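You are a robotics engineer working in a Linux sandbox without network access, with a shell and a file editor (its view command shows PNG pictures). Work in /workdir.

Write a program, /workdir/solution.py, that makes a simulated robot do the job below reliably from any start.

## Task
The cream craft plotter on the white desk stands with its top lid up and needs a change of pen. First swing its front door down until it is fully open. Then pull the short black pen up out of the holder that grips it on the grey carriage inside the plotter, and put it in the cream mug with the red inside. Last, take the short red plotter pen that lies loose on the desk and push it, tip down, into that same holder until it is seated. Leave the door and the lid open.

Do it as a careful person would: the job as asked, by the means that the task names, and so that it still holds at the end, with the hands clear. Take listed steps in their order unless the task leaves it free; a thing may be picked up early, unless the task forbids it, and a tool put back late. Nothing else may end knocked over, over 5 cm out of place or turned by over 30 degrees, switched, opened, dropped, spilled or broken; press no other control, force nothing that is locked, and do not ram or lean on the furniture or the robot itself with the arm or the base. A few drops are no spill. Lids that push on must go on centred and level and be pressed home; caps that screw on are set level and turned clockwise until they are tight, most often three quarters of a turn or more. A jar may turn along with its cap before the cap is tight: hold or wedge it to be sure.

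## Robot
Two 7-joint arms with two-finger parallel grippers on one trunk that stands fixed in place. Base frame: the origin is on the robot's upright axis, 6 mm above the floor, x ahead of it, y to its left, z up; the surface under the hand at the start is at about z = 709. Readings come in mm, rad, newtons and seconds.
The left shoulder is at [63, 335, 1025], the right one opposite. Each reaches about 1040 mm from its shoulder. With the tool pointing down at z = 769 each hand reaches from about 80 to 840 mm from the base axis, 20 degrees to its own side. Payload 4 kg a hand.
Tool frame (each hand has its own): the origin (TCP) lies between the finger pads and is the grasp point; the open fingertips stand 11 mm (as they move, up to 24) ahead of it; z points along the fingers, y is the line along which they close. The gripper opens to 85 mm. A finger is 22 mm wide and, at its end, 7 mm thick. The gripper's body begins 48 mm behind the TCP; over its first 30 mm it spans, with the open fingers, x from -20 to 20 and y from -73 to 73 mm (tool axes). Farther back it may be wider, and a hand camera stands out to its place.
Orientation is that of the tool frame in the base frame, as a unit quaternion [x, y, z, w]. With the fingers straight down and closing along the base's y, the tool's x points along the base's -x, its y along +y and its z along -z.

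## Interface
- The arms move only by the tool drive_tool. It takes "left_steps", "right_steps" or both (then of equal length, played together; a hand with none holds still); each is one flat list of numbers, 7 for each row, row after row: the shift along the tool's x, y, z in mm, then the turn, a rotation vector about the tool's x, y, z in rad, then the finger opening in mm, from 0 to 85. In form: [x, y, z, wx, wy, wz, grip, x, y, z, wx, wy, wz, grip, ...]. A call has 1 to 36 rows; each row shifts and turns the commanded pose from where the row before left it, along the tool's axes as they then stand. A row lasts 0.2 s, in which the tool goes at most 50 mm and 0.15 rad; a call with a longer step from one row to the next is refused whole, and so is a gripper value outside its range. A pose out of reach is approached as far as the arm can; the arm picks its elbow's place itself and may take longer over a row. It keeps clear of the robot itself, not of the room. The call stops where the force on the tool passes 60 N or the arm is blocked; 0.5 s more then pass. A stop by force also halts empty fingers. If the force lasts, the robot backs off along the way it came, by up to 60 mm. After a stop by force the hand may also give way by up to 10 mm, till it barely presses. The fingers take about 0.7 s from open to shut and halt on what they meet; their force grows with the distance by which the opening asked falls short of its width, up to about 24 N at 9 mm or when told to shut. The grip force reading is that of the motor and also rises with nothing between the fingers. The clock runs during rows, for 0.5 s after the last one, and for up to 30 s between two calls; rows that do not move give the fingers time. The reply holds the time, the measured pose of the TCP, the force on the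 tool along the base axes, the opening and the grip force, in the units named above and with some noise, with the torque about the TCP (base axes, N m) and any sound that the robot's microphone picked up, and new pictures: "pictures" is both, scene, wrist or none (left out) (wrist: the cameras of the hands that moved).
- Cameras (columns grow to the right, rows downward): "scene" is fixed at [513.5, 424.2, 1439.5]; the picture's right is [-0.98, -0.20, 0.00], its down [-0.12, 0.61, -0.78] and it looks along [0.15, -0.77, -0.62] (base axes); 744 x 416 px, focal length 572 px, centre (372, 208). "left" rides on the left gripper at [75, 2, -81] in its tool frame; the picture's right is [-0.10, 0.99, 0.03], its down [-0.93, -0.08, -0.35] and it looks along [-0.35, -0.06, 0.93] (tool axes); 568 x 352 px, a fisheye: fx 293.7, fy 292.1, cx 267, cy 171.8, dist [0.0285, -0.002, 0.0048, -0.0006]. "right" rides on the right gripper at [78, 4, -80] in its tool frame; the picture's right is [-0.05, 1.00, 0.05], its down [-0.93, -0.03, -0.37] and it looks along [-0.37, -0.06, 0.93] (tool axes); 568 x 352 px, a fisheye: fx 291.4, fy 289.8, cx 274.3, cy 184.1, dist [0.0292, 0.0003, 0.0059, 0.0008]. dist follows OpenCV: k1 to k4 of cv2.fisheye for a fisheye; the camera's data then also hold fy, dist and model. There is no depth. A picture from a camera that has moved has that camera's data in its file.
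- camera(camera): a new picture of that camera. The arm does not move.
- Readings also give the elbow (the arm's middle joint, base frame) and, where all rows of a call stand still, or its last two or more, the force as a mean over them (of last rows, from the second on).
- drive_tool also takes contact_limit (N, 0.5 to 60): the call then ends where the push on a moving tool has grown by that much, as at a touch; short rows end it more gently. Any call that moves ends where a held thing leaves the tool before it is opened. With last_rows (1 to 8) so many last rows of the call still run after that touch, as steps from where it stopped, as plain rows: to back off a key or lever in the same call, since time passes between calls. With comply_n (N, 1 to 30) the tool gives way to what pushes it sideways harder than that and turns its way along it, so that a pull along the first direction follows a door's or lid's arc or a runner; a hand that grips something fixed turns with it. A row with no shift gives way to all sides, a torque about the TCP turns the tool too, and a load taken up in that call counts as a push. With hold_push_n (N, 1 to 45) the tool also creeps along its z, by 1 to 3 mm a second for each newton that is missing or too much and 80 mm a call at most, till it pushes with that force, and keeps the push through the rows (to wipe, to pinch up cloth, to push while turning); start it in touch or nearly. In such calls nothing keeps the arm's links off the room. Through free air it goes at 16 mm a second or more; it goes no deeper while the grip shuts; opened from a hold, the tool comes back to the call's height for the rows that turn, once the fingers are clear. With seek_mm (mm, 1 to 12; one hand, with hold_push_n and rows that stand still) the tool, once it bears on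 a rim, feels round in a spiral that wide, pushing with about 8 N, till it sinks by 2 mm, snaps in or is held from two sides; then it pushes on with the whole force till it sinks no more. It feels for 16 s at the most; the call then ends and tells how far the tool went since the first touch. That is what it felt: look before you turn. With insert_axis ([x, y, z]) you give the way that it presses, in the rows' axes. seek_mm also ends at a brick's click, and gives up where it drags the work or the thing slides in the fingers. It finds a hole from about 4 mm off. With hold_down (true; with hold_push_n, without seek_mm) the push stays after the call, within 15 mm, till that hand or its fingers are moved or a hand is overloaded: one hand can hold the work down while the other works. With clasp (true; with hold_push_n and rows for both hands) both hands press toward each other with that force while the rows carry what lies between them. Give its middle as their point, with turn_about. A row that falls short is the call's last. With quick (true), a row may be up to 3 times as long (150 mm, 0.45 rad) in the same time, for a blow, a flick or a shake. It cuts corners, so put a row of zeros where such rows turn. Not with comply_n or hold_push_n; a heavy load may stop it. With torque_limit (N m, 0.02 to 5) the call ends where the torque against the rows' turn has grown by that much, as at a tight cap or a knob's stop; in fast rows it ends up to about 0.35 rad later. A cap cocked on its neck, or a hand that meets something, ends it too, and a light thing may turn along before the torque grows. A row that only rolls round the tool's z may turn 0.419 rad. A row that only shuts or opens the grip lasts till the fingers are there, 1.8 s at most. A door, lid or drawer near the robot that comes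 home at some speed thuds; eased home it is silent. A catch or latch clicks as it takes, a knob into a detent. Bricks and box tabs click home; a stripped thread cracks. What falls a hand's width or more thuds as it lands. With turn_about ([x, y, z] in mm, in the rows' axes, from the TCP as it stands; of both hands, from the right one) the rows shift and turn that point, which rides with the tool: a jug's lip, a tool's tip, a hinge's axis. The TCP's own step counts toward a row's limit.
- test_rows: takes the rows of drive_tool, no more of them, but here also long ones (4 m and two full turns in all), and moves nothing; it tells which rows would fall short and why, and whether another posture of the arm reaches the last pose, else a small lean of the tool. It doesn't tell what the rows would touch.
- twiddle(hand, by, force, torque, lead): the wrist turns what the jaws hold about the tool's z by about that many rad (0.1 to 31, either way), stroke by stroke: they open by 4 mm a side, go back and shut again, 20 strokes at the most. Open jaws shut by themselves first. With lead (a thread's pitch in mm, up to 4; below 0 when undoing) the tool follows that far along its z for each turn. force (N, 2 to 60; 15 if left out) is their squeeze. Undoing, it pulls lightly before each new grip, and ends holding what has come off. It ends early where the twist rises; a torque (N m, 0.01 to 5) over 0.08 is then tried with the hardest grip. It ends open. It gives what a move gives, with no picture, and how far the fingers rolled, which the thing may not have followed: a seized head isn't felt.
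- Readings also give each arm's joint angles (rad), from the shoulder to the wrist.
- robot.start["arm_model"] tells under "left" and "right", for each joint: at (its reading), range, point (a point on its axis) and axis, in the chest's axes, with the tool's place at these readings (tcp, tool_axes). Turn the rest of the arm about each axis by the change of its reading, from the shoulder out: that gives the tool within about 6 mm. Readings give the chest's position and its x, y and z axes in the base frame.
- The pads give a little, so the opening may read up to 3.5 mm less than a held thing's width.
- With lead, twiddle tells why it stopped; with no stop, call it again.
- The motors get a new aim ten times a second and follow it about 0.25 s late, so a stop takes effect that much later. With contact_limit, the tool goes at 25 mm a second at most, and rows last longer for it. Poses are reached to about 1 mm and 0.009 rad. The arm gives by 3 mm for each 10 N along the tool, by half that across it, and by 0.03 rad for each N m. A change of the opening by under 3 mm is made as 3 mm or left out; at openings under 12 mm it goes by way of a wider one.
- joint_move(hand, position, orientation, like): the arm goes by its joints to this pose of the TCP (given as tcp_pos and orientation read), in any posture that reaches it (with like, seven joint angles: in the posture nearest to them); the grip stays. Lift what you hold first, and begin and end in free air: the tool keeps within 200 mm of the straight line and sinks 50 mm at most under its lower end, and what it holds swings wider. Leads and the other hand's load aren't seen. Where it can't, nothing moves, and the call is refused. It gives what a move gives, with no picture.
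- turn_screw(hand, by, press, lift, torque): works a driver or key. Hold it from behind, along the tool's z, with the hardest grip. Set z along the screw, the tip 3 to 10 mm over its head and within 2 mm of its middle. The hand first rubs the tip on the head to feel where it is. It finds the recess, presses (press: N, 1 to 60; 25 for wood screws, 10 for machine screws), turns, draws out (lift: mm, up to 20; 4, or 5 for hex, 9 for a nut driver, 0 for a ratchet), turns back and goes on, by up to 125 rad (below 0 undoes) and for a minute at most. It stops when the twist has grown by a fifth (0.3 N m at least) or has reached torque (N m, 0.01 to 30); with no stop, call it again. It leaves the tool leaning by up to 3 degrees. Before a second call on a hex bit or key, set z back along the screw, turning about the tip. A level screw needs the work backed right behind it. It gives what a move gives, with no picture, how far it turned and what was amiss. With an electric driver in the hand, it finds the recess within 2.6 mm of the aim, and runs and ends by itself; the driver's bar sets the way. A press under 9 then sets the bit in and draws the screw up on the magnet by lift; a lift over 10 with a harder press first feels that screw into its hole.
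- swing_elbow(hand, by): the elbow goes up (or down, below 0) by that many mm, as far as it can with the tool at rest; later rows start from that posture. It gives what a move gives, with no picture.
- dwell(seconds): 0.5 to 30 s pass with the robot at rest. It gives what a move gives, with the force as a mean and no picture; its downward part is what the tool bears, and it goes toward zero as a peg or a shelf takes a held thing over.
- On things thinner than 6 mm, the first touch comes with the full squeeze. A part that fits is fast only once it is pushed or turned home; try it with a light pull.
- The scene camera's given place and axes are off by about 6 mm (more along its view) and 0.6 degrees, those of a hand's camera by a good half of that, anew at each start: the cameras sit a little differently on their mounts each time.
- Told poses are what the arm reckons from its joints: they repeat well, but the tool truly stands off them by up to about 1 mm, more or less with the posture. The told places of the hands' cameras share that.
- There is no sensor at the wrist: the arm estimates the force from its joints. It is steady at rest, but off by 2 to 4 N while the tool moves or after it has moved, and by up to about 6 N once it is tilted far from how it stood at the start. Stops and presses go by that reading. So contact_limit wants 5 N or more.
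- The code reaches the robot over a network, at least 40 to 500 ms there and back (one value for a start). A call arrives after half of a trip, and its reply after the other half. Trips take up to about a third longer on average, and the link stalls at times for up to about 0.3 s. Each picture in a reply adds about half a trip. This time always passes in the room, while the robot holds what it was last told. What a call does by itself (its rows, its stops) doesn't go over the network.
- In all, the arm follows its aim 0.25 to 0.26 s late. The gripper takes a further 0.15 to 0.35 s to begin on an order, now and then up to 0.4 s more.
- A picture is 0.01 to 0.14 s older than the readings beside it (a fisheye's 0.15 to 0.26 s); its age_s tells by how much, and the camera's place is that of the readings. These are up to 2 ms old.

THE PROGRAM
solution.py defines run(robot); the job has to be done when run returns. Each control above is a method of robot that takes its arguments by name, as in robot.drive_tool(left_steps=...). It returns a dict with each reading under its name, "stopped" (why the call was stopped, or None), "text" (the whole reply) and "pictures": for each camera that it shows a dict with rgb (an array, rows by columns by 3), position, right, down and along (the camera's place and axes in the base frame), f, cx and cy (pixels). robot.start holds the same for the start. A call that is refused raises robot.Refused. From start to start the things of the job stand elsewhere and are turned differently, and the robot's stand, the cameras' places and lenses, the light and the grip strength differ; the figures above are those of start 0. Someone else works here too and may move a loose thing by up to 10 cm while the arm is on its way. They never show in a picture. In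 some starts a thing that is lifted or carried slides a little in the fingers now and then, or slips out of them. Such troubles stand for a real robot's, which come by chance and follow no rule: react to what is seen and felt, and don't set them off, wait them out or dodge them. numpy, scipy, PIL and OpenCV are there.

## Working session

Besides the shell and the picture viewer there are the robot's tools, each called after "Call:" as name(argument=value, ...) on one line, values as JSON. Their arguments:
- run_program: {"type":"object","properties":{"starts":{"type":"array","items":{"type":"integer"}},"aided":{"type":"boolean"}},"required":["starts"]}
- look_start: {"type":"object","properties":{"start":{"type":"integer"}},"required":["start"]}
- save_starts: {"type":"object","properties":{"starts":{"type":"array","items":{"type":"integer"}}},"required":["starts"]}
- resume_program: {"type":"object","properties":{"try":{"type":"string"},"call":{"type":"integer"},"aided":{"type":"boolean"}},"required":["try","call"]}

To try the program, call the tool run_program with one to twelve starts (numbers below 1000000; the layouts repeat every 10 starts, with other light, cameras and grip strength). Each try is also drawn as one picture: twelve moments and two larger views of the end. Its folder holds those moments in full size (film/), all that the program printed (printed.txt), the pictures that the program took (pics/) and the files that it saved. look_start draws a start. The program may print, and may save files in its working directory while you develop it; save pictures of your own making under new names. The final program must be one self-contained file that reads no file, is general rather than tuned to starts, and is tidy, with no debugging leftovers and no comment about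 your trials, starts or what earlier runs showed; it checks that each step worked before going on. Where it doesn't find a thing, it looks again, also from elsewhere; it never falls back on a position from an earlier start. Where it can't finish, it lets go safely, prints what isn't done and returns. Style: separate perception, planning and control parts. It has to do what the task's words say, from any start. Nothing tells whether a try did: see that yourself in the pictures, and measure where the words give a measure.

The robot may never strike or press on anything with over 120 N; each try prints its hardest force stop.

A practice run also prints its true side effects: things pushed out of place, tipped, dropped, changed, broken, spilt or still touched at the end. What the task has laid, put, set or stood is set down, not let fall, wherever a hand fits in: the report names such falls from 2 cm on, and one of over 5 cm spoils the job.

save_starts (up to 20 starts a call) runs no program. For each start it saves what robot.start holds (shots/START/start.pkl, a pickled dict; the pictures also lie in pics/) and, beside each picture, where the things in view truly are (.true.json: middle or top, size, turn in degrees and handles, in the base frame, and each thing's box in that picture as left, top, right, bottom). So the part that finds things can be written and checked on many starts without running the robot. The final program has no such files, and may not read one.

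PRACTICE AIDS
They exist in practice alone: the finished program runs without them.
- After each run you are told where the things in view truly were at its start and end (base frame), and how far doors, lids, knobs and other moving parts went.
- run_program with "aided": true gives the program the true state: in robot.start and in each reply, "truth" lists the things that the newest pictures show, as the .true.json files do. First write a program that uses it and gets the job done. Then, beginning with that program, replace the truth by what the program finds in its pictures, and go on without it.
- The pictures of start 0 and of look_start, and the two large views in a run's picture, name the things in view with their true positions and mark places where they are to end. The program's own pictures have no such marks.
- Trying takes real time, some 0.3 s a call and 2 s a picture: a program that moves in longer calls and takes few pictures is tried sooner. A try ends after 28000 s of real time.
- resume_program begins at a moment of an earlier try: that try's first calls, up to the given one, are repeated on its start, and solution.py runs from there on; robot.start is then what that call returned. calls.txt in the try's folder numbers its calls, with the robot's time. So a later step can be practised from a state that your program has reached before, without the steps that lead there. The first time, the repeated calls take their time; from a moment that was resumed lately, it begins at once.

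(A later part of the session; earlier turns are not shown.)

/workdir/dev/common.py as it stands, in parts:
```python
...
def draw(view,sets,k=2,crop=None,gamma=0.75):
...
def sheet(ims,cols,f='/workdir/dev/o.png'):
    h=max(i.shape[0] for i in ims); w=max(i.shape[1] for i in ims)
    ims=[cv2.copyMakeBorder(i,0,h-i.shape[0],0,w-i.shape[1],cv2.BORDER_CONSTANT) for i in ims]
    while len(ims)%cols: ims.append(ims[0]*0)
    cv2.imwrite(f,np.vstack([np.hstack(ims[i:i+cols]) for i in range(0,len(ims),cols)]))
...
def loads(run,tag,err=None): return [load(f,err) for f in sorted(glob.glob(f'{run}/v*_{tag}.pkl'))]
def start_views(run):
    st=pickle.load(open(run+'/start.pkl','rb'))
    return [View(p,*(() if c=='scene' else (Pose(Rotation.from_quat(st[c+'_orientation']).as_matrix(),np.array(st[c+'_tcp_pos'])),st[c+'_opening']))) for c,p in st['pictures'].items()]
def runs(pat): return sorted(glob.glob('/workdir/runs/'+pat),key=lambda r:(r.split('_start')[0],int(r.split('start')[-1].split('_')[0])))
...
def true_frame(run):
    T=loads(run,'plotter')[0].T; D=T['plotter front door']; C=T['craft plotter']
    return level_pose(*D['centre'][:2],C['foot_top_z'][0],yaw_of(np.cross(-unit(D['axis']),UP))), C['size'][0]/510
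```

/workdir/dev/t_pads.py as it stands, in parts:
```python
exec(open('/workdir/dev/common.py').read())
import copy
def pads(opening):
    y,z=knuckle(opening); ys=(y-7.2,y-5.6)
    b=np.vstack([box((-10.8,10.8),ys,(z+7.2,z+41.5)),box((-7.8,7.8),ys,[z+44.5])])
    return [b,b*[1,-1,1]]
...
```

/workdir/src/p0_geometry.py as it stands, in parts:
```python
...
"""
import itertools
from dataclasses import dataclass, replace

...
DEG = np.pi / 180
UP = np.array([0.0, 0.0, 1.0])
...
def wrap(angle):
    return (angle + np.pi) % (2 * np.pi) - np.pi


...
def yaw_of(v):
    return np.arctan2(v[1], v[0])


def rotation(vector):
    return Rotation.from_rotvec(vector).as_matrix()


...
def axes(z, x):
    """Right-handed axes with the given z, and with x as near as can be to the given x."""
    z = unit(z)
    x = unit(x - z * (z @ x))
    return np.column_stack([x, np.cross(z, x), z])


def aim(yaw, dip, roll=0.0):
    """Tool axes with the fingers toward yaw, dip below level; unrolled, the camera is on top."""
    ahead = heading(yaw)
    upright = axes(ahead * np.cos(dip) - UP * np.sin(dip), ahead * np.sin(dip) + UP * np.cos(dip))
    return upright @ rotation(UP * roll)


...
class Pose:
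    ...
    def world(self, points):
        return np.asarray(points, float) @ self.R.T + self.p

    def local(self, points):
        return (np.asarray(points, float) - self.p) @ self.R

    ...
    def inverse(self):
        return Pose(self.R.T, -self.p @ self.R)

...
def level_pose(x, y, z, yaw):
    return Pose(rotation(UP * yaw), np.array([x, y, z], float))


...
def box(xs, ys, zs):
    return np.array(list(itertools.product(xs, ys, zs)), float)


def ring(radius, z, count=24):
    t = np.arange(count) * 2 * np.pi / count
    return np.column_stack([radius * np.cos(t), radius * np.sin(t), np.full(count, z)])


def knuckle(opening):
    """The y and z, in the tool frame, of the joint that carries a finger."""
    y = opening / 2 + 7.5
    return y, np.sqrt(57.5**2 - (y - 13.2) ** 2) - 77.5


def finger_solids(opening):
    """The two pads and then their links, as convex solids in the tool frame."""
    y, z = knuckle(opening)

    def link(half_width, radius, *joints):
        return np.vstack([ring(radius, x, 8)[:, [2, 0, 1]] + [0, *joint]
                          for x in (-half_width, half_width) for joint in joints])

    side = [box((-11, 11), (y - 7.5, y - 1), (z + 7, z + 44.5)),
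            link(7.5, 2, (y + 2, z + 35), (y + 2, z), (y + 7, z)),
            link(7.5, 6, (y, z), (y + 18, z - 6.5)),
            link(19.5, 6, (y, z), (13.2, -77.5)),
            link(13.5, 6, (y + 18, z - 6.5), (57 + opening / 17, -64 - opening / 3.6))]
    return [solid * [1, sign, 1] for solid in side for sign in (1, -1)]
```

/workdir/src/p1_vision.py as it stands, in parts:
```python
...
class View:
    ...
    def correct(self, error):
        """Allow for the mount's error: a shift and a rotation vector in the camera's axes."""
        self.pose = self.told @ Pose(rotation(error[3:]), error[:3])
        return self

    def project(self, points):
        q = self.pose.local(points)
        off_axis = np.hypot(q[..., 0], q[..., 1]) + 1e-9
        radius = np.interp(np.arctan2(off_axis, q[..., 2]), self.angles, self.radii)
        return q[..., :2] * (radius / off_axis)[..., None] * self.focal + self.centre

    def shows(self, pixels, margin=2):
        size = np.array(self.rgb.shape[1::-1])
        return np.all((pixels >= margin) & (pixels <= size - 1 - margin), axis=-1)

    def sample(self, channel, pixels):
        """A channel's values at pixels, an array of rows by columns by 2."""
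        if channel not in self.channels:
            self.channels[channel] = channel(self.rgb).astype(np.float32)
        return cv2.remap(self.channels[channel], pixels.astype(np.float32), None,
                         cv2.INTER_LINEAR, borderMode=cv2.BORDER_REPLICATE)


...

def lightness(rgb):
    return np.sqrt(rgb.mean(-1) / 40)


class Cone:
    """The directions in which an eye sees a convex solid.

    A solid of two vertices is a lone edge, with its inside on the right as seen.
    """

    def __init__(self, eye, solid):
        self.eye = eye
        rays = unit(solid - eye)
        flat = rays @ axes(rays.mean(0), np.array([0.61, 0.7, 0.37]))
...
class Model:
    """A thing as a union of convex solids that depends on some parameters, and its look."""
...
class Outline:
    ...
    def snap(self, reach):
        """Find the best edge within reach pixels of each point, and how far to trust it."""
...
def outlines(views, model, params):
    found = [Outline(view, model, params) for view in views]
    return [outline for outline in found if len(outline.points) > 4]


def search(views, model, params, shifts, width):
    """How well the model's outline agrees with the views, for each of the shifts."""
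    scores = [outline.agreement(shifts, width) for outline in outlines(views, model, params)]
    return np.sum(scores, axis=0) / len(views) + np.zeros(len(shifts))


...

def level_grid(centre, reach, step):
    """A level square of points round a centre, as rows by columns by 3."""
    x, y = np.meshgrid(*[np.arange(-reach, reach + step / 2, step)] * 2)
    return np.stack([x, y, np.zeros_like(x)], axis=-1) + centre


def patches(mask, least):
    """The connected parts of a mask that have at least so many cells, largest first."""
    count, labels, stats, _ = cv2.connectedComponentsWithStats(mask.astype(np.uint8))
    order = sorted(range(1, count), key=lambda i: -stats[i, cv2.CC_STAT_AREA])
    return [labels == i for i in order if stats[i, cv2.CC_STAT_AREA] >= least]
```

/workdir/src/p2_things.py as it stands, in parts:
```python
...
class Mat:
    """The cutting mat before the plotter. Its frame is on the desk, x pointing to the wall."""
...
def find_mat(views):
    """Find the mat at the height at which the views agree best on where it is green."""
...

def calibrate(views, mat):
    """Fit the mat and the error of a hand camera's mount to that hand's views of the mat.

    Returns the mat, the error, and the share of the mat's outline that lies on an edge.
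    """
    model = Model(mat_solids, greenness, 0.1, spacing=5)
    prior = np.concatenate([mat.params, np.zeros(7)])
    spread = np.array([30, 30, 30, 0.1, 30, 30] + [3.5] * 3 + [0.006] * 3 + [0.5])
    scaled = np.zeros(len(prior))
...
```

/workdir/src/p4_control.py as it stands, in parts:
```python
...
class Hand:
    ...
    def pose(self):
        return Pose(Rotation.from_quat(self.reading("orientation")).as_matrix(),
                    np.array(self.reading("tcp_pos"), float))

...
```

```bash
cd /workdir && python3 - <<'E'
p='/workdir/src/p1_vision.py'; s=open(p).read()
s=s.replace('''def lightness(rgb):
    return np.sqrt(rgb.mean(-1) / 40)
''','''def lightness(rgb):
    return np.sqrt(rgb.mean(-1) / 40)


def brightness(rgb):
    """Low on black alone: strong colours count as bright."""
    return np.sqrt(rgb.max(-1) / 40)


def paleness(rgb):
    """High on white and cream, low on black and on strong colours."""
    return np.sqrt(rgb.min(-1) / 40)
''')
s=s.replace('''def level_grid(centre''','''def lattice(xs, ys, zs, step):
    """Points that fill the given ranges."""
    return box(*[np.arange(low, high + step / 2, step) for low, high in (xs, ys, zs)])


def level_grid(centre''')
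s+='''def mount_error(views):
    """How a hand's camera truly sits, from where its views show the pads of its open fingers."""
    own = [copy.copy(view) for view in views]
    for view in own:
        view.pose, view.tool = view.tool.inverse() @ view.told, None
    mount, opening = own[0].pose, np.mean([view.opening for view in views])
    y, z = knuckle(opening)
    pad = np.vstack([box((-10.8, 10.8), (y - 7.2, y - 5.6), (z + 7.2, z + 41.5)),
                     box((-7.8, 7.8), (y - 7.2, y - 5.6), [z + 44.5])])

    def seeming_pads(error):
        move = mount @ Pose(rotation(error[3:]), error[:3]).inverse() @ mount.inverse()
        return [move.world(pad * [1, side, 1]) for side in (1, -1)]

    model = Model(seeming_pads, brightness, -0.05, tuple(finger_solids(opening)[4:]))
    shifts = lattice((-10, 10), (-10, 10), (-10, 10), 1.0)
    shift = shifts[search(own, model, np.zeros(6), -shifts @ mount.R.T, 2).argmax()]
    error, on_edge = fit(own, model, np.append(shift, np.zeros(3)), [3.5] * 3 + [0.006] * 3,
                         reaches=(4, 3, 2, 2), prior=np.zeros(6))
    return error if on_edge > 0.5 else None


'''
open(p,'w').write(s)
p='/workdir/src/p0_geometry.py'; s=open(p).read()
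s=s.replace("import itertools\n","import copy\nimport functools\nimport itertools\n")
s=s.replace('''def knuckle(opening):''','''def lathed(*profile):
    """A solid of revolution about z, from pairs of a radius and a height."""
    return np.vstack([ring(radius, z) for radius, z in profile])


def knuckle(opening):''')
s=s.replace('''def finger_solids(opening):''','''def fingertip(opening):
    """How far the fingertips stand ahead of the TCP."""
    return knuckle(opening)[1] + 44.5


def finger_solids(opening):''').replace("(z + 7, z + 44.5)","(z + 7, fingertip(opening))")
open(p,'w').write(s)
p='/workdir/src/p2_things.py'; s=open(p).read()
s=s[:s.index('def calibrate(')]+'''def refine_mat(views, mat):
    params, on_edge = fit(views, Model(mat_solids, greenness, 0.1, spacing=6), mat.params,
                          [30, 30, 30, 0.1, 30, 30], reaches=(24, 16, 8, 4, 2, 2))
    return Mat(level_pose(*params[:4]), *params[4:]) if on_edge > 0.6 else None


@dataclass(frozen=True)
class Plotter:
    """The plotter. Its frame is on the desk under the middle of the door, x pointing inward."""
    frame: Pose
    scale: np.ndarray
    door_angle: float

    HINGE = 19.0
    DOOR_TOP = 118.0
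    BAY_END = 176.4
    TOP = 129.0
    FULLY_OPEN = 88 * DEG
    HOLDER_HOME = (61.0, -128.5, 69.3)

    @staticmethod
    def of(params):
        return Plotter(level_pose(*params[:4]), params[4] + np.array([params[5], 0, params[6]]),
                       params[7])

    @staticmethod
    def behind(mat):
        """A first guess: the shut plotter along the mat's far edge."""
        return Plotter(mat.frame @ level_pose(mat.depth / 2 + 20, -20, 0, 0), np.ones(3), 0.0)

    @property
    def yaw(self):
        return yaw_of(self.frame.R[:, 0])

    @property
    def params(self):
        depth, width, height = self.scale
        return np.array([*self.frame.p, self.yaw, width, depth - width, height - width,
                         self.door_angle])

    def at(self, points):
        """Where points of a plotter of nominal size are on this one."""
        return self.frame.world(np.asarray(points, float) * self.scale)

    def on_door(self, points, angle):
        """Where points that turn with the door are, when it is open by an angle."""
        hinge = self.HINGE * UP
        return self.at(Pose(rotation([0, -angle, 0]), hinge).world(points - hinge))


def plotter_solids(params):
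    """The door, the raised lid and two edges of the right housing, all lighter than beside."""
    plotter = Plotter.of(params)
    width = (2.6 - Plotter.BAY_END, Plotter.BAY_END - 2.6)
    door = box((-2.3, 3.1), width, (15.5, Plotter.DOOR_TOP))
    lid = np.vstack([box((x, x + 6), width, [z]) for x, z in ((125.3, 125.8), (130.3, 257))])
    foot, corner, back = plotter.at([[x, -Plotter.BAY_END, z]
                                     for x, z in ((-4, 25), (-4, Plotter.TOP), (125, Plotter.TOP))])
    return [plotter.on_door(door, plotter.door_angle), plotter.at(lid),
            np.array([foot, corner]), np.array([corner, back])]


def find_plotter(views, expected, size_known):
    """Find the plotter near where it is expected, and how far its door is open."""
    model = Model(plotter_solids, lightness, 0.04, spacing=6)
    shifts = lattice((-60, 60), (-60, 60), (0, 0), 4.0)
    tries = []
    for turn, angle in itertools.product(np.arange(-8, 9, 2) * DEG, np.arange(0, 89, 11) * DEG):
        params = replace(expected, door_angle=angle).params
        params[3] += turn
        scores = search(views, replace(model, spacing=16), params, shifts, 4)
        params[:3] += shifts[scores.argmax()]
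        tries.append((scores.max(), params))
    size_spread = [0.002] * 3 if size_known else [0.1, 0.01, 0.01]
    params, on_edge = fit(views, model, max(tries, key=lambda one: one[0])[1],
                          [20, 20, 0.3, 0.1, *size_spread, 0.2], reaches=(14, 8, 4, 2, 2))
    return Plotter.of(params) if on_edge > 0.65 else None


@dataclass(frozen=True)
class Pen:
    """A plotter pen by its middle, where the collar is, and the direction of its tip."""
    middle: np.ndarray
    direction: np.ndarray
    scale: float

    RADIUS = 5.2
    COLLAR = 8.3

    @property
    def half_length(self):
        return 41.0 * self.scale

    @property
    def tip(self):
        return self.middle + self.half_length * self.direction

    def carried(self, pose):
        """The pen, given in the frame of a pose, in the frame outside it."""
        return Pen(pose.world(self.middle), pose.R @ self.direction, self.scale)

    def solids(self):
        """The rear part, the collar and the front part."""
        frame = Pose(axes(self.direction, np.array([0.61, 0.37, 0.7])), self.middle)
        parts = (lathed((self.RADIUS, -41), (self.RADIUS, -3.5)),
                 lathed((self.COLLAR, -3.5), (self.COLLAR, 0.3)),
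                 lathed((self.RADIUS, 0.3), (self.RADIUS, 28), (0.6, 41)))
        return [frame.world(part * self.scale) for part in parts]


@dataclass(frozen=True)
class Ink:
    """How a pen of one colour stands out."""
    name: str
    channel: object
    contrast: float


BLACK = Ink("black", brightness, -0.04)
RED = Ink("red", red_excess, 0.04)


def carriage_solids(plotter, holder):
    """The dark slider beside the holder, and the pale bar that sticks out of it to the front."""
    frame = Pose(plotter.frame.R, holder)
    return [frame.world(solid * plotter.scale) for solid in (
        box((-10.7, 10.7), (-35.4, -10.7), (-11, 15.8)), box((-50, -13), (-33, -16), (-5, 9)))]


def find_holder(views, plotter):
    """The middle of the pen holder's mouth, wherever the carriage and its slider stand."""
    home = plotter.at(Plotter.HOLDER_HOME)

    def dark_parts(holder):
        y = plotter.frame.local(holder)[1] / plotter.scale[1]
        return [carriage_solids(plotter, holder)[0],
                plotter.at(box((117, 130), (y - 40, y - 13.6), (45, 104.5)))]

    def model_at(holder):
        pen = Pen(holder, -UP, plotter.scale[1])
        return Model(dark_parts, brightness, -0.04,
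                     (carriage_solids(plotter, holder)[1], *pen.solids()[:2]))

    tries = []
    for travel in range(0, 281, 20):
        start = home + travel * plotter.frame.R[:, 1]
        shifts = lattice((-10, 10), (-10, 10), (0, 0), 2.0) @ plotter.frame.R.T
        scores = search(views, model_at(start), start, shifts, 3)
        tries.append((scores.max(), start + shifts[scores.argmax()]))
    holder = max(tries, key=lambda one: one[0])[1]
    slid = [holder + by * plotter.frame.R[:, 0] for by in range(-36, 37, 3)]
    holder = max(slid, key=lambda one: search(views, model_at(one), one, np.zeros((1, 3)), 3)[0])
    holder, on_edge = fit(views, model_at(holder), holder, [6, 6, 0.7], reaches=(6, 4, 2, 2))
    return holder if on_edge > 0.5 else None


def find_holder_pen(views, plotter, holder, ink):
    """The pen of this colour that stands in the holder, however deep."""
    def solids(middle):
        return Pen(middle, -UP, plotter.scale[1]).solids()[:2]

    model = Model(solids, ink.channel, ink.contrast, spacing=2)
    shifts = lattice((-2, 2), (-2, 2), (-2, 36 if ink is RED else 20), 1.0)
    guess = holder + shifts[search(views, model, holder, shifts, 2).argmax()]
    middle, on_edge = fit(views, model, guess, [2, 2, 5], reaches=(4, 3, 2, 2))
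    shaft = middle + np.linspace(8, 34, 10)[None, :, None] * UP
    red = np.median([view.sample(redness, view.project(shaft)) for view in views]) > 0.25
    return Pen(middle, -UP, plotter.scale[1]) if on_edge > 0.55 and red == (ink is RED) else None


def lying_pen(params):
    x, y, z, yaw, dip, scale = params
    return Pen(np.array([x, y, z]), aim(yaw, dip)[:, 2], scale)


def pen_shapes(view, ink, centre, reach):
    """The middle and the yaw of each patch round a centre that could be a lying pen."""
    grid = level_grid(centre, reach, 1.5)
    pixels = view.project(grid)
    mask = view.sample(redness, pixels) > 0.25
    if ink is BLACK:
        level = view.sample(brightness, pixels)
        mask = ~mask & (level < 0.78 * cv2.morphologyEx(level, cv2.MORPH_CLOSE, np.ones((17, 17))))
        mask = cv2.morphologyEx(mask.astype(np.uint8), cv2.MORPH_OPEN, np.ones((3, 3))) > 0
    mask = (mask & view.shows(pixels)).astype(np.uint8)
    for patch in patches(cv2.morphologyEx(mask, cv2.MORPH_CLOSE, np.ones((3, 3))), 130):
        points = grid[patch]
        variances, directions = np.linalg.eigh(np.cov(points[:, :2].T))
        width, length = np.sqrt(12 * variances)
        if 35 < length < 115 and width < min(32, length / 2):
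            yield points.mean(0), yaw_of(directions[:, 1])


def find_lying_pen(views, ink, centre, reach, scale):
    """The pen that lies within reach of a centre, at about its height."""
    model = Model(lambda params: lying_pen(params).solids(), ink.channel, ink.contrast, spacing=2)
    shapes = [shape for view in views for shape in pen_shapes(view, ink, centre, reach)]
    shifts = lattice((-20, 20), (-20, 20), (-2, 26), 2.0)
    tries = []
    for (middle, yaw), flip in itertools.product(shapes, (0, np.pi)):
        params = np.array([*middle, yaw + flip, 4 * DEG, scale])
        scores = search(views, replace(model, spacing=5), params, shifts, 2)
        params[:3] += shifts[scores.argmax()]
        tries.append((scores.max(), params))
    found = []
    for _, guess in sorted(tries, key=lambda one: -one[0])[:6]:
        params, on_edge = fit(views, model, guess, [10, 10, 5, 0.3, 0.02, 0.02], (6, 4, 2, 2))
        score = search(views, model, params, np.zeros((1, 3)), 1.5)[0]
        if on_edge > 0.75 and score > 0.35:
            found.append((on_edge + score, lying_pen(params)))
    return max(found, key=lambda one: one[0])[1] if found else None


def confirm_lying_pen(view, ink, pen):
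    """The pen's exact place in a close view, or None if it no longer lies there."""
    model = Model(lambda params: lying_pen(params).solids(), ink.channel, ink.contrast, spacing=2)
    guess = np.array([*pen.middle, yaw_of(pen.direction), -np.arcsin(pen.direction[2]), pen.scale])
    params, on_edge = fit([view], model, guess, [3, 3, 0.2, 0.05, 0.002, 0.003], (6, 4, 2, 2))
    stayed = on_edge > 0.65 and np.linalg.norm(params[:3] - pen.middle) < 5
    return lying_pen(params) if stayed else None


@dataclass(frozen=True)
class Mug:
    """The mug by the middle and the inner radius of its mouth."""
    mouth: np.ndarray
    radius: float

    FLOOR = 9.0


def find_mug(views, centre, reach, known=None):
    """The mug whose mouth is within reach of a centre: a wide red disc in a pale rim."""
    model = Model(lambda params: [ring(params[3], 0, 48) + params[:3]], paleness, -0.12)
    grid = level_grid(centre, reach, 4.0)
    rises = (0, 0) if known else (-16, 16)
    shifts = lattice((-28, 28), (-28, 28), rises, 4.0)
    spread = [20, 20, 0.2, 0.2] if known else [20, 20, 10, 5]
    found = []
    for view in views:
        pixels = view.project(grid)
        for patch in patches((view.sample(redness, pixels) > 0.25) & view.shows(pixels), 40)[:4]:
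            guess = np.append(grid[patch].mean(0), known.radius if known else 42.0)
            guess[:3] += shifts[search(views, model, guess, shifts, 5).argmax()]
            params, on_edge = fit(views, model, guess, spread, reaches=(12, 8, 4, 2))
            score = search(views, model, params, np.zeros((1, 3)), 2)[0]
            if on_edge > 0.85 and 37 < params[3] < 54 and abs(params[2] - centre[2]) < 25:
                found.append((score, Mug(params[:3], params[3])))
    return max(found, key=lambda one: one[0])[1] if found else None


'''
open(p,'w').write(s)
E
cat >> dev/common.py <<'E'
def selfcal(run):
    V=loads(run,'*')
    for c in ('left','right'):
        W=[v for v in V if v.cam==c]
        if W:
            e=mount_error([v for v in W if v.opening>84][(2 if c=='left' and '007' in run else 0):][:4])
            for v in W: v.correct(e)
    return lambda tag:[v for v in V if v.file.endswith('_'+tag+'.pkl')]
_fit=fit; FITS=[]
def fit(*a,**k):
    r=_fit(*a,**k); FITS.append(r); return r
E
cat > dev/t_all.py <<'E'
exec(open('/workdir/dev/common.py').read())
ims=[]
for run in runs('007_*'):
    G=selfcal(run); F,s=true_frame(run); T=G('plotter')[0].T; t=time.time()
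    mat=refine_mat(G('survey')[2:],find_mat(start_views(run)))
    P=find_plotter(G('survey')[3:],Plotter.behind(mat),False)
    print(run[-6:],'shut',F.local(P.frame.p),'yaw %.2f'%((P.yaw-yaw_of(F.R[:,0]))/DEG),100*(P.scale-s),'door %.1f q %.2f'%(P.door_angle/DEG,FITS[-1][1]))
    if run[-1]!='8':
        P=find_plotter(G('open')+G('pen')[:1],P,True)
        print('   open',F.local(P.frame.p),'door %.1f q %.2f'%(P.door_angle/DEG,FITS[-1][1]))
        V=G('pen')[-2:]; H=find_holder(V,P); q=FITS[-1][1]; B=find_holder_pen(V,P,H,BLACK); qb=FITS[-1][1]
        print('   holder',F.R.T@(H-T['plotter pen_up']['centre']),'q %.2f'%q,'pen',B and F.R.T@(B.middle-T['plotter pen_up']['centre']),'q %.2f'%qb,find_holder_pen(V,P,H,RED),'%.2f'%FITS[-1][1])
    c=mat.frame.world([-100,-300,0]); n=len(FITS); T=G('mug')[0].T
    M=find_mug(G('mug'),c+98*UP,400); tm=T['heart mug']
    print('   mug d %.1f dz %.1f r %.1f R %.1f'%(np.linalg.norm((M.mouth-tm['centre'])[:2])-(tm['size'][0]-tm['size'][1])/2,M.mouth[2]-tm['foot_top_z'][1],M.radius,tm['size'][1]/2),[(round(f[0][3]),round(f[1],2)) for f in FITS[n:]])
    for V in (G('mug'),G('red')[-2:]):
        n=len(FITS); p=find_lying_pen(V,RED,c+8*UP,400,P.scale[1]); tp=V[0].T['plotter pen_flat']
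        print('   red',p and (p.middle-tp['centre'],'dip %.1f'%(-np.arcsin(p.direction[2])/DEG),tp['tilt'],'len %.1f'%(82*p.scale-tp['size'][2])),[round(f[1],2) for f in FITS[n:]],'t %.1f'%(time.time()-t))
    if p: ims.append(draw(V[-1],[o.points for o in outlines(V[-1:],Model(lambda _:p.solids(),red_excess,.04,spacing=3),None)],3,(p.middle,150,160)))
sheet(ims,4)
E
python3 dev/t_all.py
```

```text
start0 shut [ 0.55  0.07 -0.2 ] yaw -0.14 [-0.96 -0.37  0.41] door 0.2 q 0.96
   open [-0.19 -0.71 -0.23] door 89.4 q 0.96
   holder [ 0.73 -0.33 -1.05] q 0.69 pen [ 2.83 -0.4  -3.67] q 0.85 None 0.00
   mug d -0.6 dz 1.8 r 43.5 R 49.0 [(44, 0.17), (49, 0.48), (44, 1.0), (48, 0.34), (44, 1.0), (44, 0.35)]
   red (array([0.  , 0.42, 0.02]), 'dip 3.4', 95, 'len -1.4') [0.97, 0.97, 0.83, 0.86] t 4.8
   red (array([-0.79,  1.09, -0.52]), 'dip 1.7', 95, 'len -0.3') [0.87, 0.87, 0.72, 0.75, 0.42, 0.5] t 5.7
start1 shut [ 0.88 -0.49 -1.71] yaw -0.05 [0.28 0.19 0.26] door -0.0 q 0.99
   open [ 0.26  0.39 -1.54] door 87.4 q 0.99
   holder [ 0.82 -0.89 -0.95] q 0.65 pen [ 1.44 -0.61 -2.66] q 0.83 None 0.00
   mug d -0.7 dz 0.9 r 40.1 R 44.0 [(49, 0.48), (44, 0.17), (40, 1.0), (49, 0.49), (40, 1.0), (45, 0.31)]
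   red (array([-0.18,  1.64, -1.1 ]), 'dip 3.9', 93, 'len 0.7') [0.85, 1.0] t 4.5
   red (array([-0.59, -8.35, -7.26]), 'dip 2.9', 93, 'len 0.5') [0.79, 0.79, 0.91, 0.91, 0.39, 0.75] t 5.4
start2 shut [ 0.42 -1.19  0.1 ] yaw -0.06 [-0.53  0.06  0.86] door 0.3 q 0.97
   open [ 0.62 -0.89  0.13] door 90.3 q 0.95
   holder [-0.46  0.22  0.55] q 0.62 pen [-1.35  0.29  2.66] q 0.64 None 0.00
   mug d -0.1 dz 1.1 r 40.9 R 45.0 [(44, 0.35), (40, 0.4), (41, 1.0), (41, 1.0)]
   red (array([ 0.52, -1.29, -1.16]), 'dip 3.3', 94, 'len -1.9') [0.9, 0.91, 0.94, 0.94, 0.45, 0.48] t 5.1
   red (array([ 2.74, -3.88, -3.84]), 'dip 2.8', 94, 'len -1.9') [0.77, 0.77, 0.89, 0.89, 0.51, 0.56] t 6.0
start4 shut [ 1.64 -0.39 -0.35] yaw -0.04 [-0.27 -0.1   0.52] door 0.3 q 0.97
   open [ 0.84  0.27 -0.2 ] door 88.2 q 0.99
   holder [-1.34  0.49 -0.35] q 0.72 pen [-1.59 -0.28 -0.33] q 0.61 None 0.04
   mug d -0.4 dz 1.9 r 39.3 R 43.5 [(45, 0.45), (39, 1.0), (47, 0.32), (39, 1.0), (45, 0.45)]
   red None [0.53, 0.47] t 4.5
   red (array([ 0.49, -4.59, -4.56]), 'dip 2.4', 95, 'len -0.5') [0.88, 0.87, 0.72, 0.73, 0.44, 0.44] t 5.5
start5 shut [ 5.7  -3.05 -2.15] yaw 0.44 [1.44 1.05 1.35] door 0.4 q 0.92
   open [ 2.51 -0.52 -2.  ] door 86.5 q 0.99
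   holder [ 1.88 -1.37 -1.4 ] q 0.74 pen [ 3.04 -1.27 -3.39] q 0.57 None 0.00
   mug d -1.2 dz 2.3 r 41.7 R 46.5 [(33, 0.41), (45, 0.33), (42, 1.0), (34, 0.38), (42, 1.0), (47, 0.32)]
   red (array([ 0.95, -1.75, -0.38]), 'dip 3.0', 95, 'len 0.8') [0.99, 0.79, 0.52, 0.32, 0.47, 0.52] t 4.9
   red (array([ 0.55,  0.68, -0.51]), 'dip 1.6', 95, 'len -0.3') [0.89, 0.86, 0.69, 0.69, 0.4, 0.51] t 5.9/workdir/src/p1_vision.py:192: RuntimeWarning: invalid value encountered in scalar divide
  return np.sum(scores, axis=0) / len(views) + np.zeros(len(shifts))
Traceback (most recent call last):
  File "/workdir/dev/t_all.py", line 7, in <module>
    print(run[-6:],'shut',F.local(P.frame.p),'yaw %.2f'%((P.yaw-yaw_of(F.R[:,0]))/DEG),100*(P.scale-s),'door %.1f q %.2f'%(P.door_angle/DEG,FITS[-1][1]))
                                  ^^^^^^^
AttributeError: 'NoneType' object has no attribute 'frame'
```

View /workdir/dev/o.png

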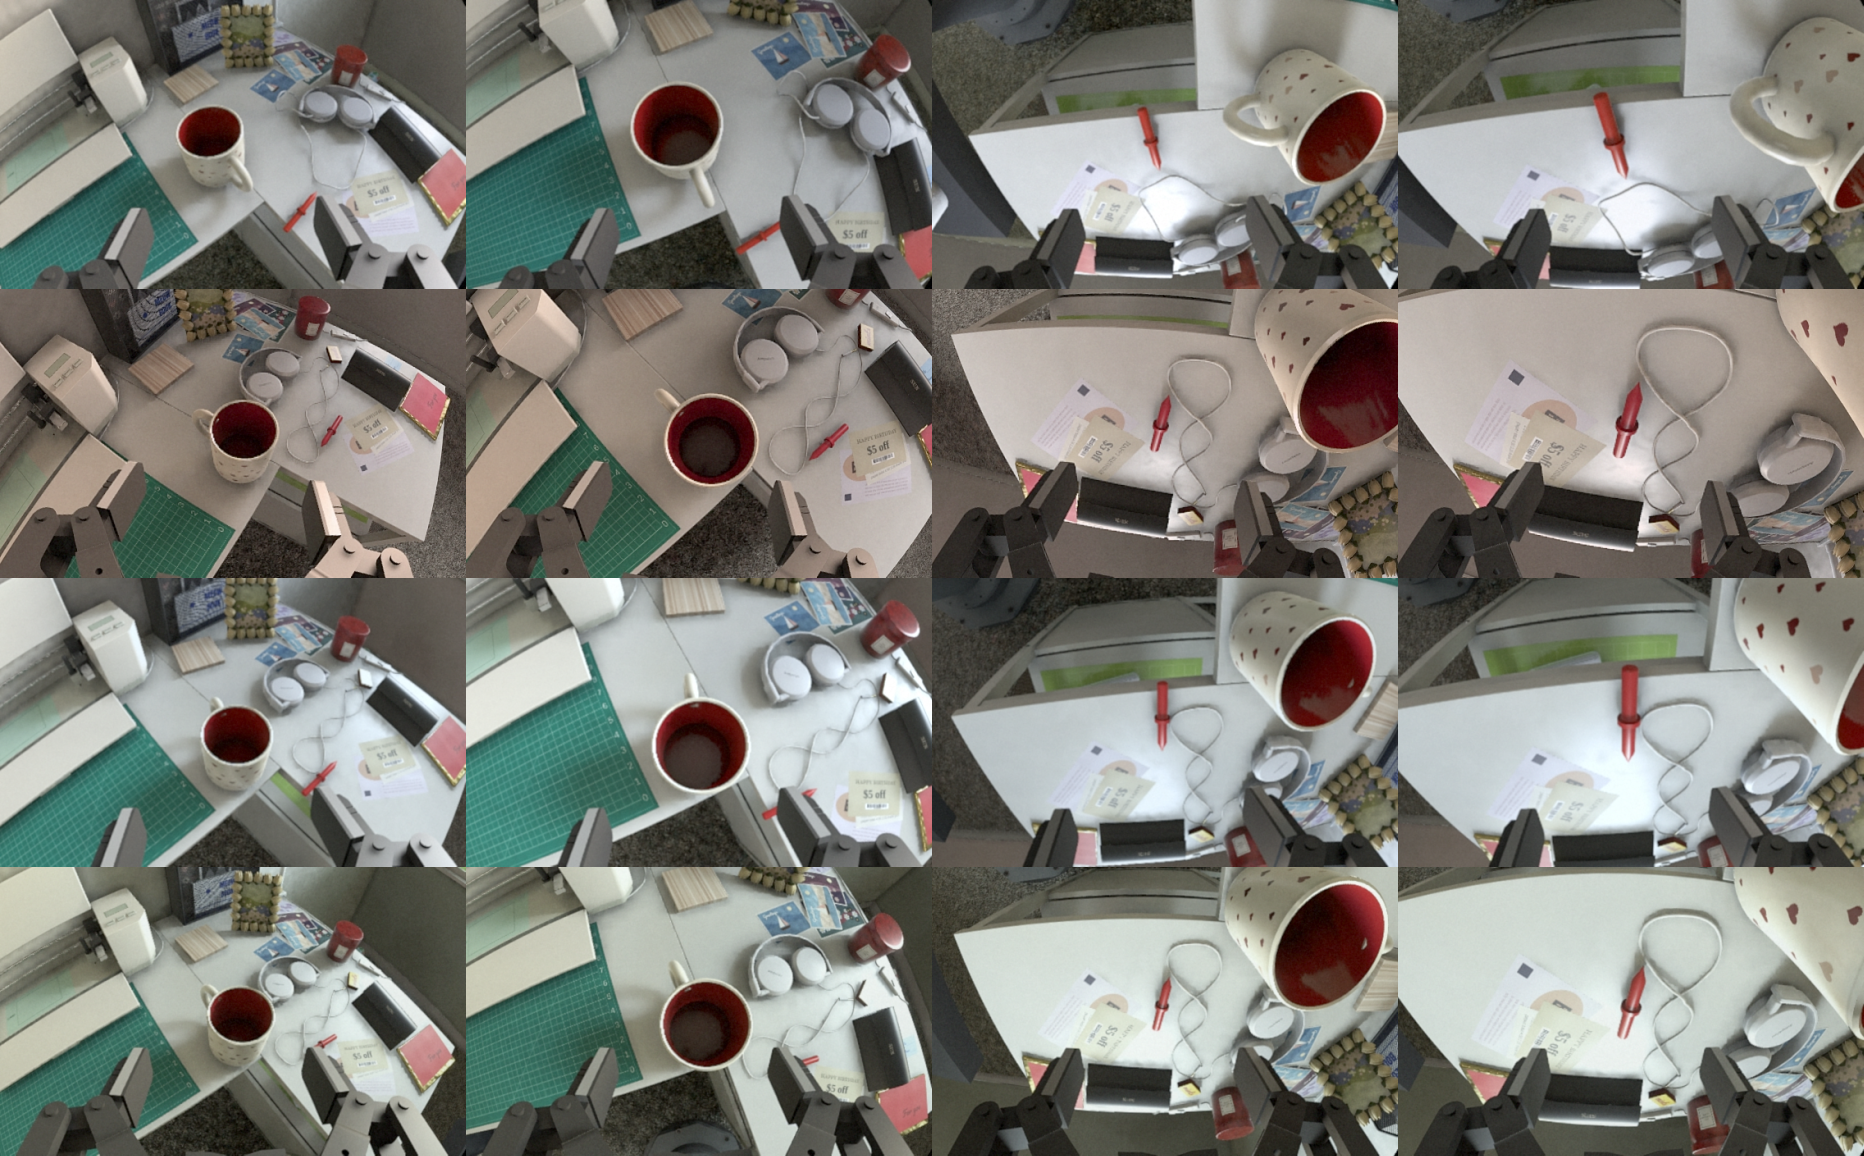

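```bash
cd /workdir && python3 - <<'E'
p='/workdir/src/p1_vision.py'; s=open(p).read()
a=s.index('def fit('); b=s.index('def lattice')
s=s[:a]+'''def fit(views, model, guess, spread, reaches, prior=None):
    """Move the parameters until the model's outline lies on the edges in the views.

    The spread tells how far each parameter may be from its prior value, which is the guess
    unless given. Edges are sought within each of the reaches in turn, in pixels. Blur lets a
    thing seem larger or smaller all round, so the width of that halo is fitted too.
    Returns the parameters and the share of the outline that lies on an edge.
    """
    prior = np.append(guess if prior is None else prior, 0.0)
    spread = np.append(np.maximum(spread, 1e-6), 1.0)
    scaled = (np.append(guess, 0.0) - prior) / spread

    def misses(x):
        params = prior + x * spread
        vertices = np.vstack(model.solids(params[:-1]))
        return np.concatenate([outline.misses(vertices) for outline in found]) + params[-1]

    def residuals(x):
        miss = misses(x) / (reach / 4)
        return np.concatenate([trust * np.sign(miss) * np.sqrt(np.log1p(miss**2)), 2 * x])

    for reach in reaches:
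        found = outlines(views, model, (prior + scaled * spread)[:-1])
        if not found:
            return np.array(guess, float), 0.0
        for outline in found:
            outline.snap(reach)
        trust = np.concatenate([outline.trust for outline in found])
        scaled = least_squares(residuals, scaled, method="lm", max_nfev=15 * len(scaled)).x
    on_edge = (abs(misses(scaled)) < 1.5) & (trust >= 0.5)
    return (prior + scaled * spread)[:-1], float(on_edge.mean())


'''+s[b:]
open(p,'w').write(s)
s=open('/workdir/dev/t_all.py').read()
s=s.replace("G('survey')[3:]","G('survey')[-2:]+G('plotter')").replace("G('survey')[2:]","G('survey')[-3:]")
s=s.replace("    c=mat.frame","        ims.append(draw(V[-1],[o.points for o in outlines(V[-1:],Model(lambda _:(B.solids()[:2] if B else [])+carriage_solids(P,H)[:1],red_excess,.04,spacing=3),None)],2.5,(H+10*UP,120,140)))\n    c=mat.frame").replace("3,(p.middle,150,160)","2.5,(p.middle,120,140)").replace("sheet(ims,4)","sheet(ims,6)")
open('/workdir/dev/t_all.py','w').write(s)
E
python3 dev/t_all.py
```

```text
start0 shut [-0.44  0.01  0.67] yaw -0.12 [-0.84 -0.49 -0.13] door -0.1 q 0.96
   open [-0.9 -0.6  0.6] door 88.0 q 1.00
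   holder [ 0.71 -0.47 -0.59] q 0.69 pen [ 1.52 -0.27 -2.35] q 0.91 None 0.00
   mug d -0.4 dz 1.6 r 44.5 R 49.0 [(44, 0.18), (45, 0.39), (44, 1.0), (45, 0.36), (44, 1.0), (44, 0.34)]
   red (array([ 0.07, -0.1 ,  0.19]), 'dip 3.1', 95, 'len 0.5') [0.99, 0.99, 0.89, 0.88] t 5.8
   red (array([0.07, 2.79, 4.  ]), 'dip 1.4', 95, 'len 2.9') [0.97, 0.93, 0.69, 0.7, 0.39, 0.41] t 7.2
start1 shut [ 0.71 -0.32 -2.06] yaw -0.10 [0.08 0.26 0.59] door 0.1 q 0.99
   open [ 0.37  0.65 -1.86] door 87.4 q 1.00
   holder [ 0.81 -0.81 -0.91] q 0.66 pen [-0.45 -0.43 -0.22] q 0.89 None 0.00
   mug d -0.8 dz 0.9 r 40.6 R 44.0 [(48, 0.46), (44, 0.19), (41, 1.0), (48, 0.48), (41, 1.0), (46, 0.36)]
   red (array([ 0.04,  1.97, -0.94]), 'dip 4.0', 93, 'len 1.0') [0.82, 1.0] t 5.3
   red (array([-0.74, -9.04, -8.26]), 'dip 2.8', 93, 'len 0.1') [0.76, 0.77, 0.91, 0.92, 0.75, 0.33] t 6.4
start2 shut [-0.52 -0.95  0.97] yaw -0.16 [-0.42 -0.2   0.17] door -0.1 q 0.97
   open [-0.07 -0.85  1.03] door 88.2 q 0.98
   holder [-0.62  0.32  1.03] q 0.67 pen [-3.29  0.83  2.19] q 0.76 None 0.00
   mug d -0.2 dz 1.1 r 41.3 R 45.0 [(43, 0.38), (40, 0.41), (41, 1.0), (41, 1.0)]
   red (array([ 0.53, -0.23,  1.04]), 'dip 3.4', 94, 'len -0.6') [0.88, 0.88, 0.92, 0.93, 0.41, 0.48] t 6.1
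   red (array([ 1.68, -2.59, -2.24]), 'dip 2.6', 94, 'len -1.8') [0.77, 0.76, 0.9, 0.9, 0.52, 0.55] t 7.4
start4 shut [ 0.88 -0.03 -0.28] yaw -0.08 [-0.21 -0.11  0.31] door 0.1 q 0.98
   open [ 0.69  0.26 -0.12] door 87.9 q 0.99
   holder [-1.39  0.46  0.01] q 0.74 pen [-1.73  0.13 -0.87] q 0.85 None 0.04
   mug d -0.4 dz 1.7 r 39.7 R 43.5 [(43, 0.4), (40, 1.0), (47, 0.34), (40, 1.0), (44, 0.41)]
   red None [0.55, 0.59] t 5.6
   red (array([ 0.7 , -2.03, -0.04]), 'dip 2.7', 95, 'len 0.5') [0.89, 0.9, 0.71, 0.7, 0.44, 0.47] t 6.9
start5 shut [ 1.71 -1.52 -2.56] yaw 0.34 [-0.49  0.48  2.12] door -0.3 q 0.77
   open [ 2.34 -0.79 -2.25] door 87.7 q 1.00
   holder [ 1.29 -0.96 -0.79] q 0.78 pen [ 0.13 -0.42 -0.49] q 0.75 None 0.00
   mug d -1.3 dz 2.0 r 42.5 R 46.5 [(35, 0.34), (45, 0.31), (43, 1.0), (34, 0.42), (43, 1.0), (45, 0.3)]
   red (array([ 0.94, -1.27,  1.71]), 'dip 3.0', 95, 'len 1.5') [0.9, 0.76, 0.5, 0.52, 0.35, 0.35] t 6.8
   red (array([-0.68,  4.19,  6.81]), 'dip 1.6', 95, 'len 1.8') [0.92, 0.92, 0.65, 0.66, 0.55, 0.42] t 8.2
start6 shut [-1.11 -1.28 -0.48] yaw -0.16 [-0.02 -0.18  0.1 ] door -0.1 q 0.97
   open [-1.03 -0.9  -0.55] door 87.6 q 0.99
   holder [-0.47 -1.26 -0.25] q 0.82 pen [-2.17 -0.62 -0.01] q 0.65 None 0.01
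   mug d -0.6 dz 4.0 r 44.2 R 49.5 [(35, 0.36), (47, 0.26), (44, 1.0), (47, 0.27), (44, 1.0)]
   red (array([ 1.8 , -3.74,  1.69]), 'dip 3.4', 95, 'len 0.7') [0.98, 0.98, 0.85, 0.85, 0.44, 0.43] t 6.1
   red (array([ 1.42, -2.85,  2.23]), 'dip 2.8', 95, 'len 0.2') [0.86, 0.87, 0.72, 0.72] t 6.9
start7 shut [0.05 0.32 0.14] yaw -0.17 [-0.59 -0.35  0.08] door -0.1 q 0.97
   open [-0.62  0.11  0.19] door 87.7 q 0.99
   holder [-0.21  0.14  0.6 ] q 0.72 pen [-0.14  0.11 -0.64] q 0.86 None 0.01
   mug d 0.0 dz 0.3 r 44.6 R 48.0 [(40, 0.31), (44, 0.37), (45, 0.99), (45, 0.31), (44, 0.37), (45, 0.99)]
   red (array([ 1.53,  1.97, -2.05]), 'dip 3.9', 94, 'len 0.7') [0.89, 1.0] t 5.3
   red (array([0.24, 1.49, 5.53]), 'dip 3.5', 94, 'len -0.0') [0.71, 0.71, 0.78, 0.78, 0.62, 0.51] t 6.6
start8 shut [ 0.9  -0.05 -0.74] yaw 0.12 [-0.15  0.1   0.74] door -0.0 q 0.99
   mug d 0.4 dz 2.6 r 39.7 R 44.0 [(43, 0.39), (40, 1.0), (43, 0.36), (41, 0.39), (40, 1.0)]
   red None [0.53, 0.44] t 3.4
   red (array([ 1.36, -4.9 , -2.76]), 'dip 2.7', 94, 'len -1.3') [0.76, 0.76, 0.88, 0.88, 0.41, 0.32] t 4.8
```

View /workdir/dev/o.png

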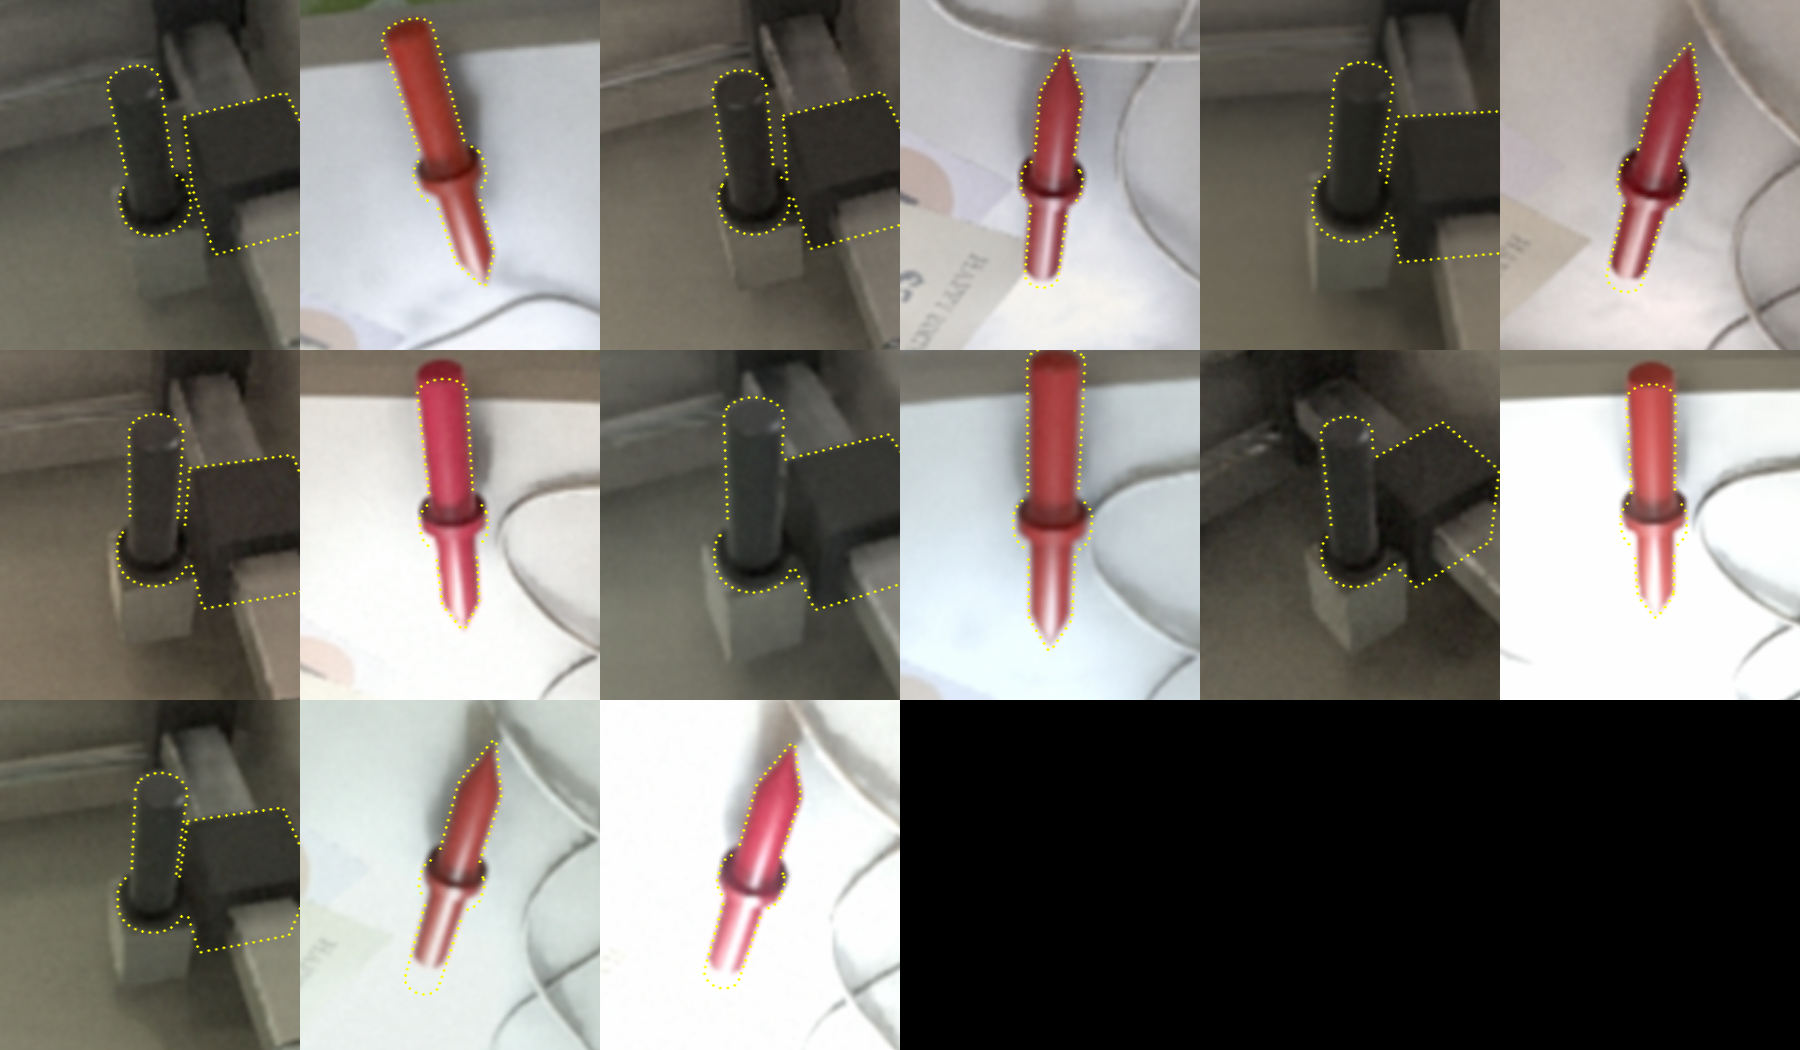

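```bash
cd /workdir && cat > dev/t_pen.py <<'E'
exec(open('/workdir/dev/common.py').read())
for run in runs('007_*'):
    G=selfcal(run); F,s=true_frame(run); V=G('mug')+G('red'); tp=V[-1].T['plotter pen_flat']; c=np.array(tp['centre'])
    p=find_lying_pen(G('red'),RED,c,100,s)
    def sol(q):
        pen=lying_pen(q[:6]); frame=Pose(axes(pen.direction, np.array([0.61, 0.37, 0.7])), pen.middle); r,cr,c0,c1,k,t,r2=q[6:]
        return [frame.world(x*pen.scale) for x in (lathed((r,-41),(r,c0)),lathed((cr,c0),(cr,c1)),lathed((r2,c1),(r2,k),(.6,t)))]
    q,e=fit(V,Model(sol,red_excess,.04,spacing=2),np.array([*c,yaw_of(p.direction),0,s,5.2,8.3,-3.5,.3,28,41,5.2]),[3,3,3,.3,.3,0,1,1,2,2,3,2,1],(6,4,3,2,2))
    print(run[-1],q[:3]-c,'h %.1f dip %.1f'%(q[2]-F.p[2],q[4]/DEG),tp['tilt'],q[6:],'%.2f'%e,'yaw',round(wrap(q[3]-yaw_of(F.R[:,0]))/DEG))
E
python3 dev/t_pen.py
```

```text
0 [-0.58  0.22  0.13] h 8.1 dip -3.9 95 [ 5.27  8.02 -3.35  0.24 28.24 41.42  5.02] 1.00 yaw -83
1 [0.74 2.72 2.94] h 9.9 dip -4.9 93 [ 5.21  8.08 -3.26  0.07 27.24 39.99  4.95] 0.93 yaw 81
2 [-0.07  0.16 -0.81] h 7.2 dip -4.1 94 [ 5.28  8.23 -4.07 -1.37 27.5  40.42  5.07] 0.98 yaw 81
4 [0.72 0.7  0.13] h 8.1 dip -4.8 95 [ 5.1   8.03 -3.3   0.1  27.14 40.42  4.93] 0.99 yaw -84
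5 [ 0.96 -1.99 -2.78] h 5.2 dip -5.1 95 [ 5.23  8.26 -2.9   0.74 28.35 41.37  5.04] 0.96 yaw -93
6 [-0.93 -0.58  1.84] h 9.8 dip -3.0 95 [ 4.92  7.83 -3.34  0.19 28.97 41.88  4.76] 0.93 yaw -89
7 [1.49 0.75 0.29] h 8.3 dip -4.5 94 [ 5.    8.04 -4.03 -0.63 26.85 39.93  4.81] 0.98 yaw 81
8 [0.74 0.84 1.14] h 9.1 dip -5.8 94 [ 5.12  8.02 -3.57 -1.07 27.81 40.74  4.9 ] 0.96 yaw 82
```

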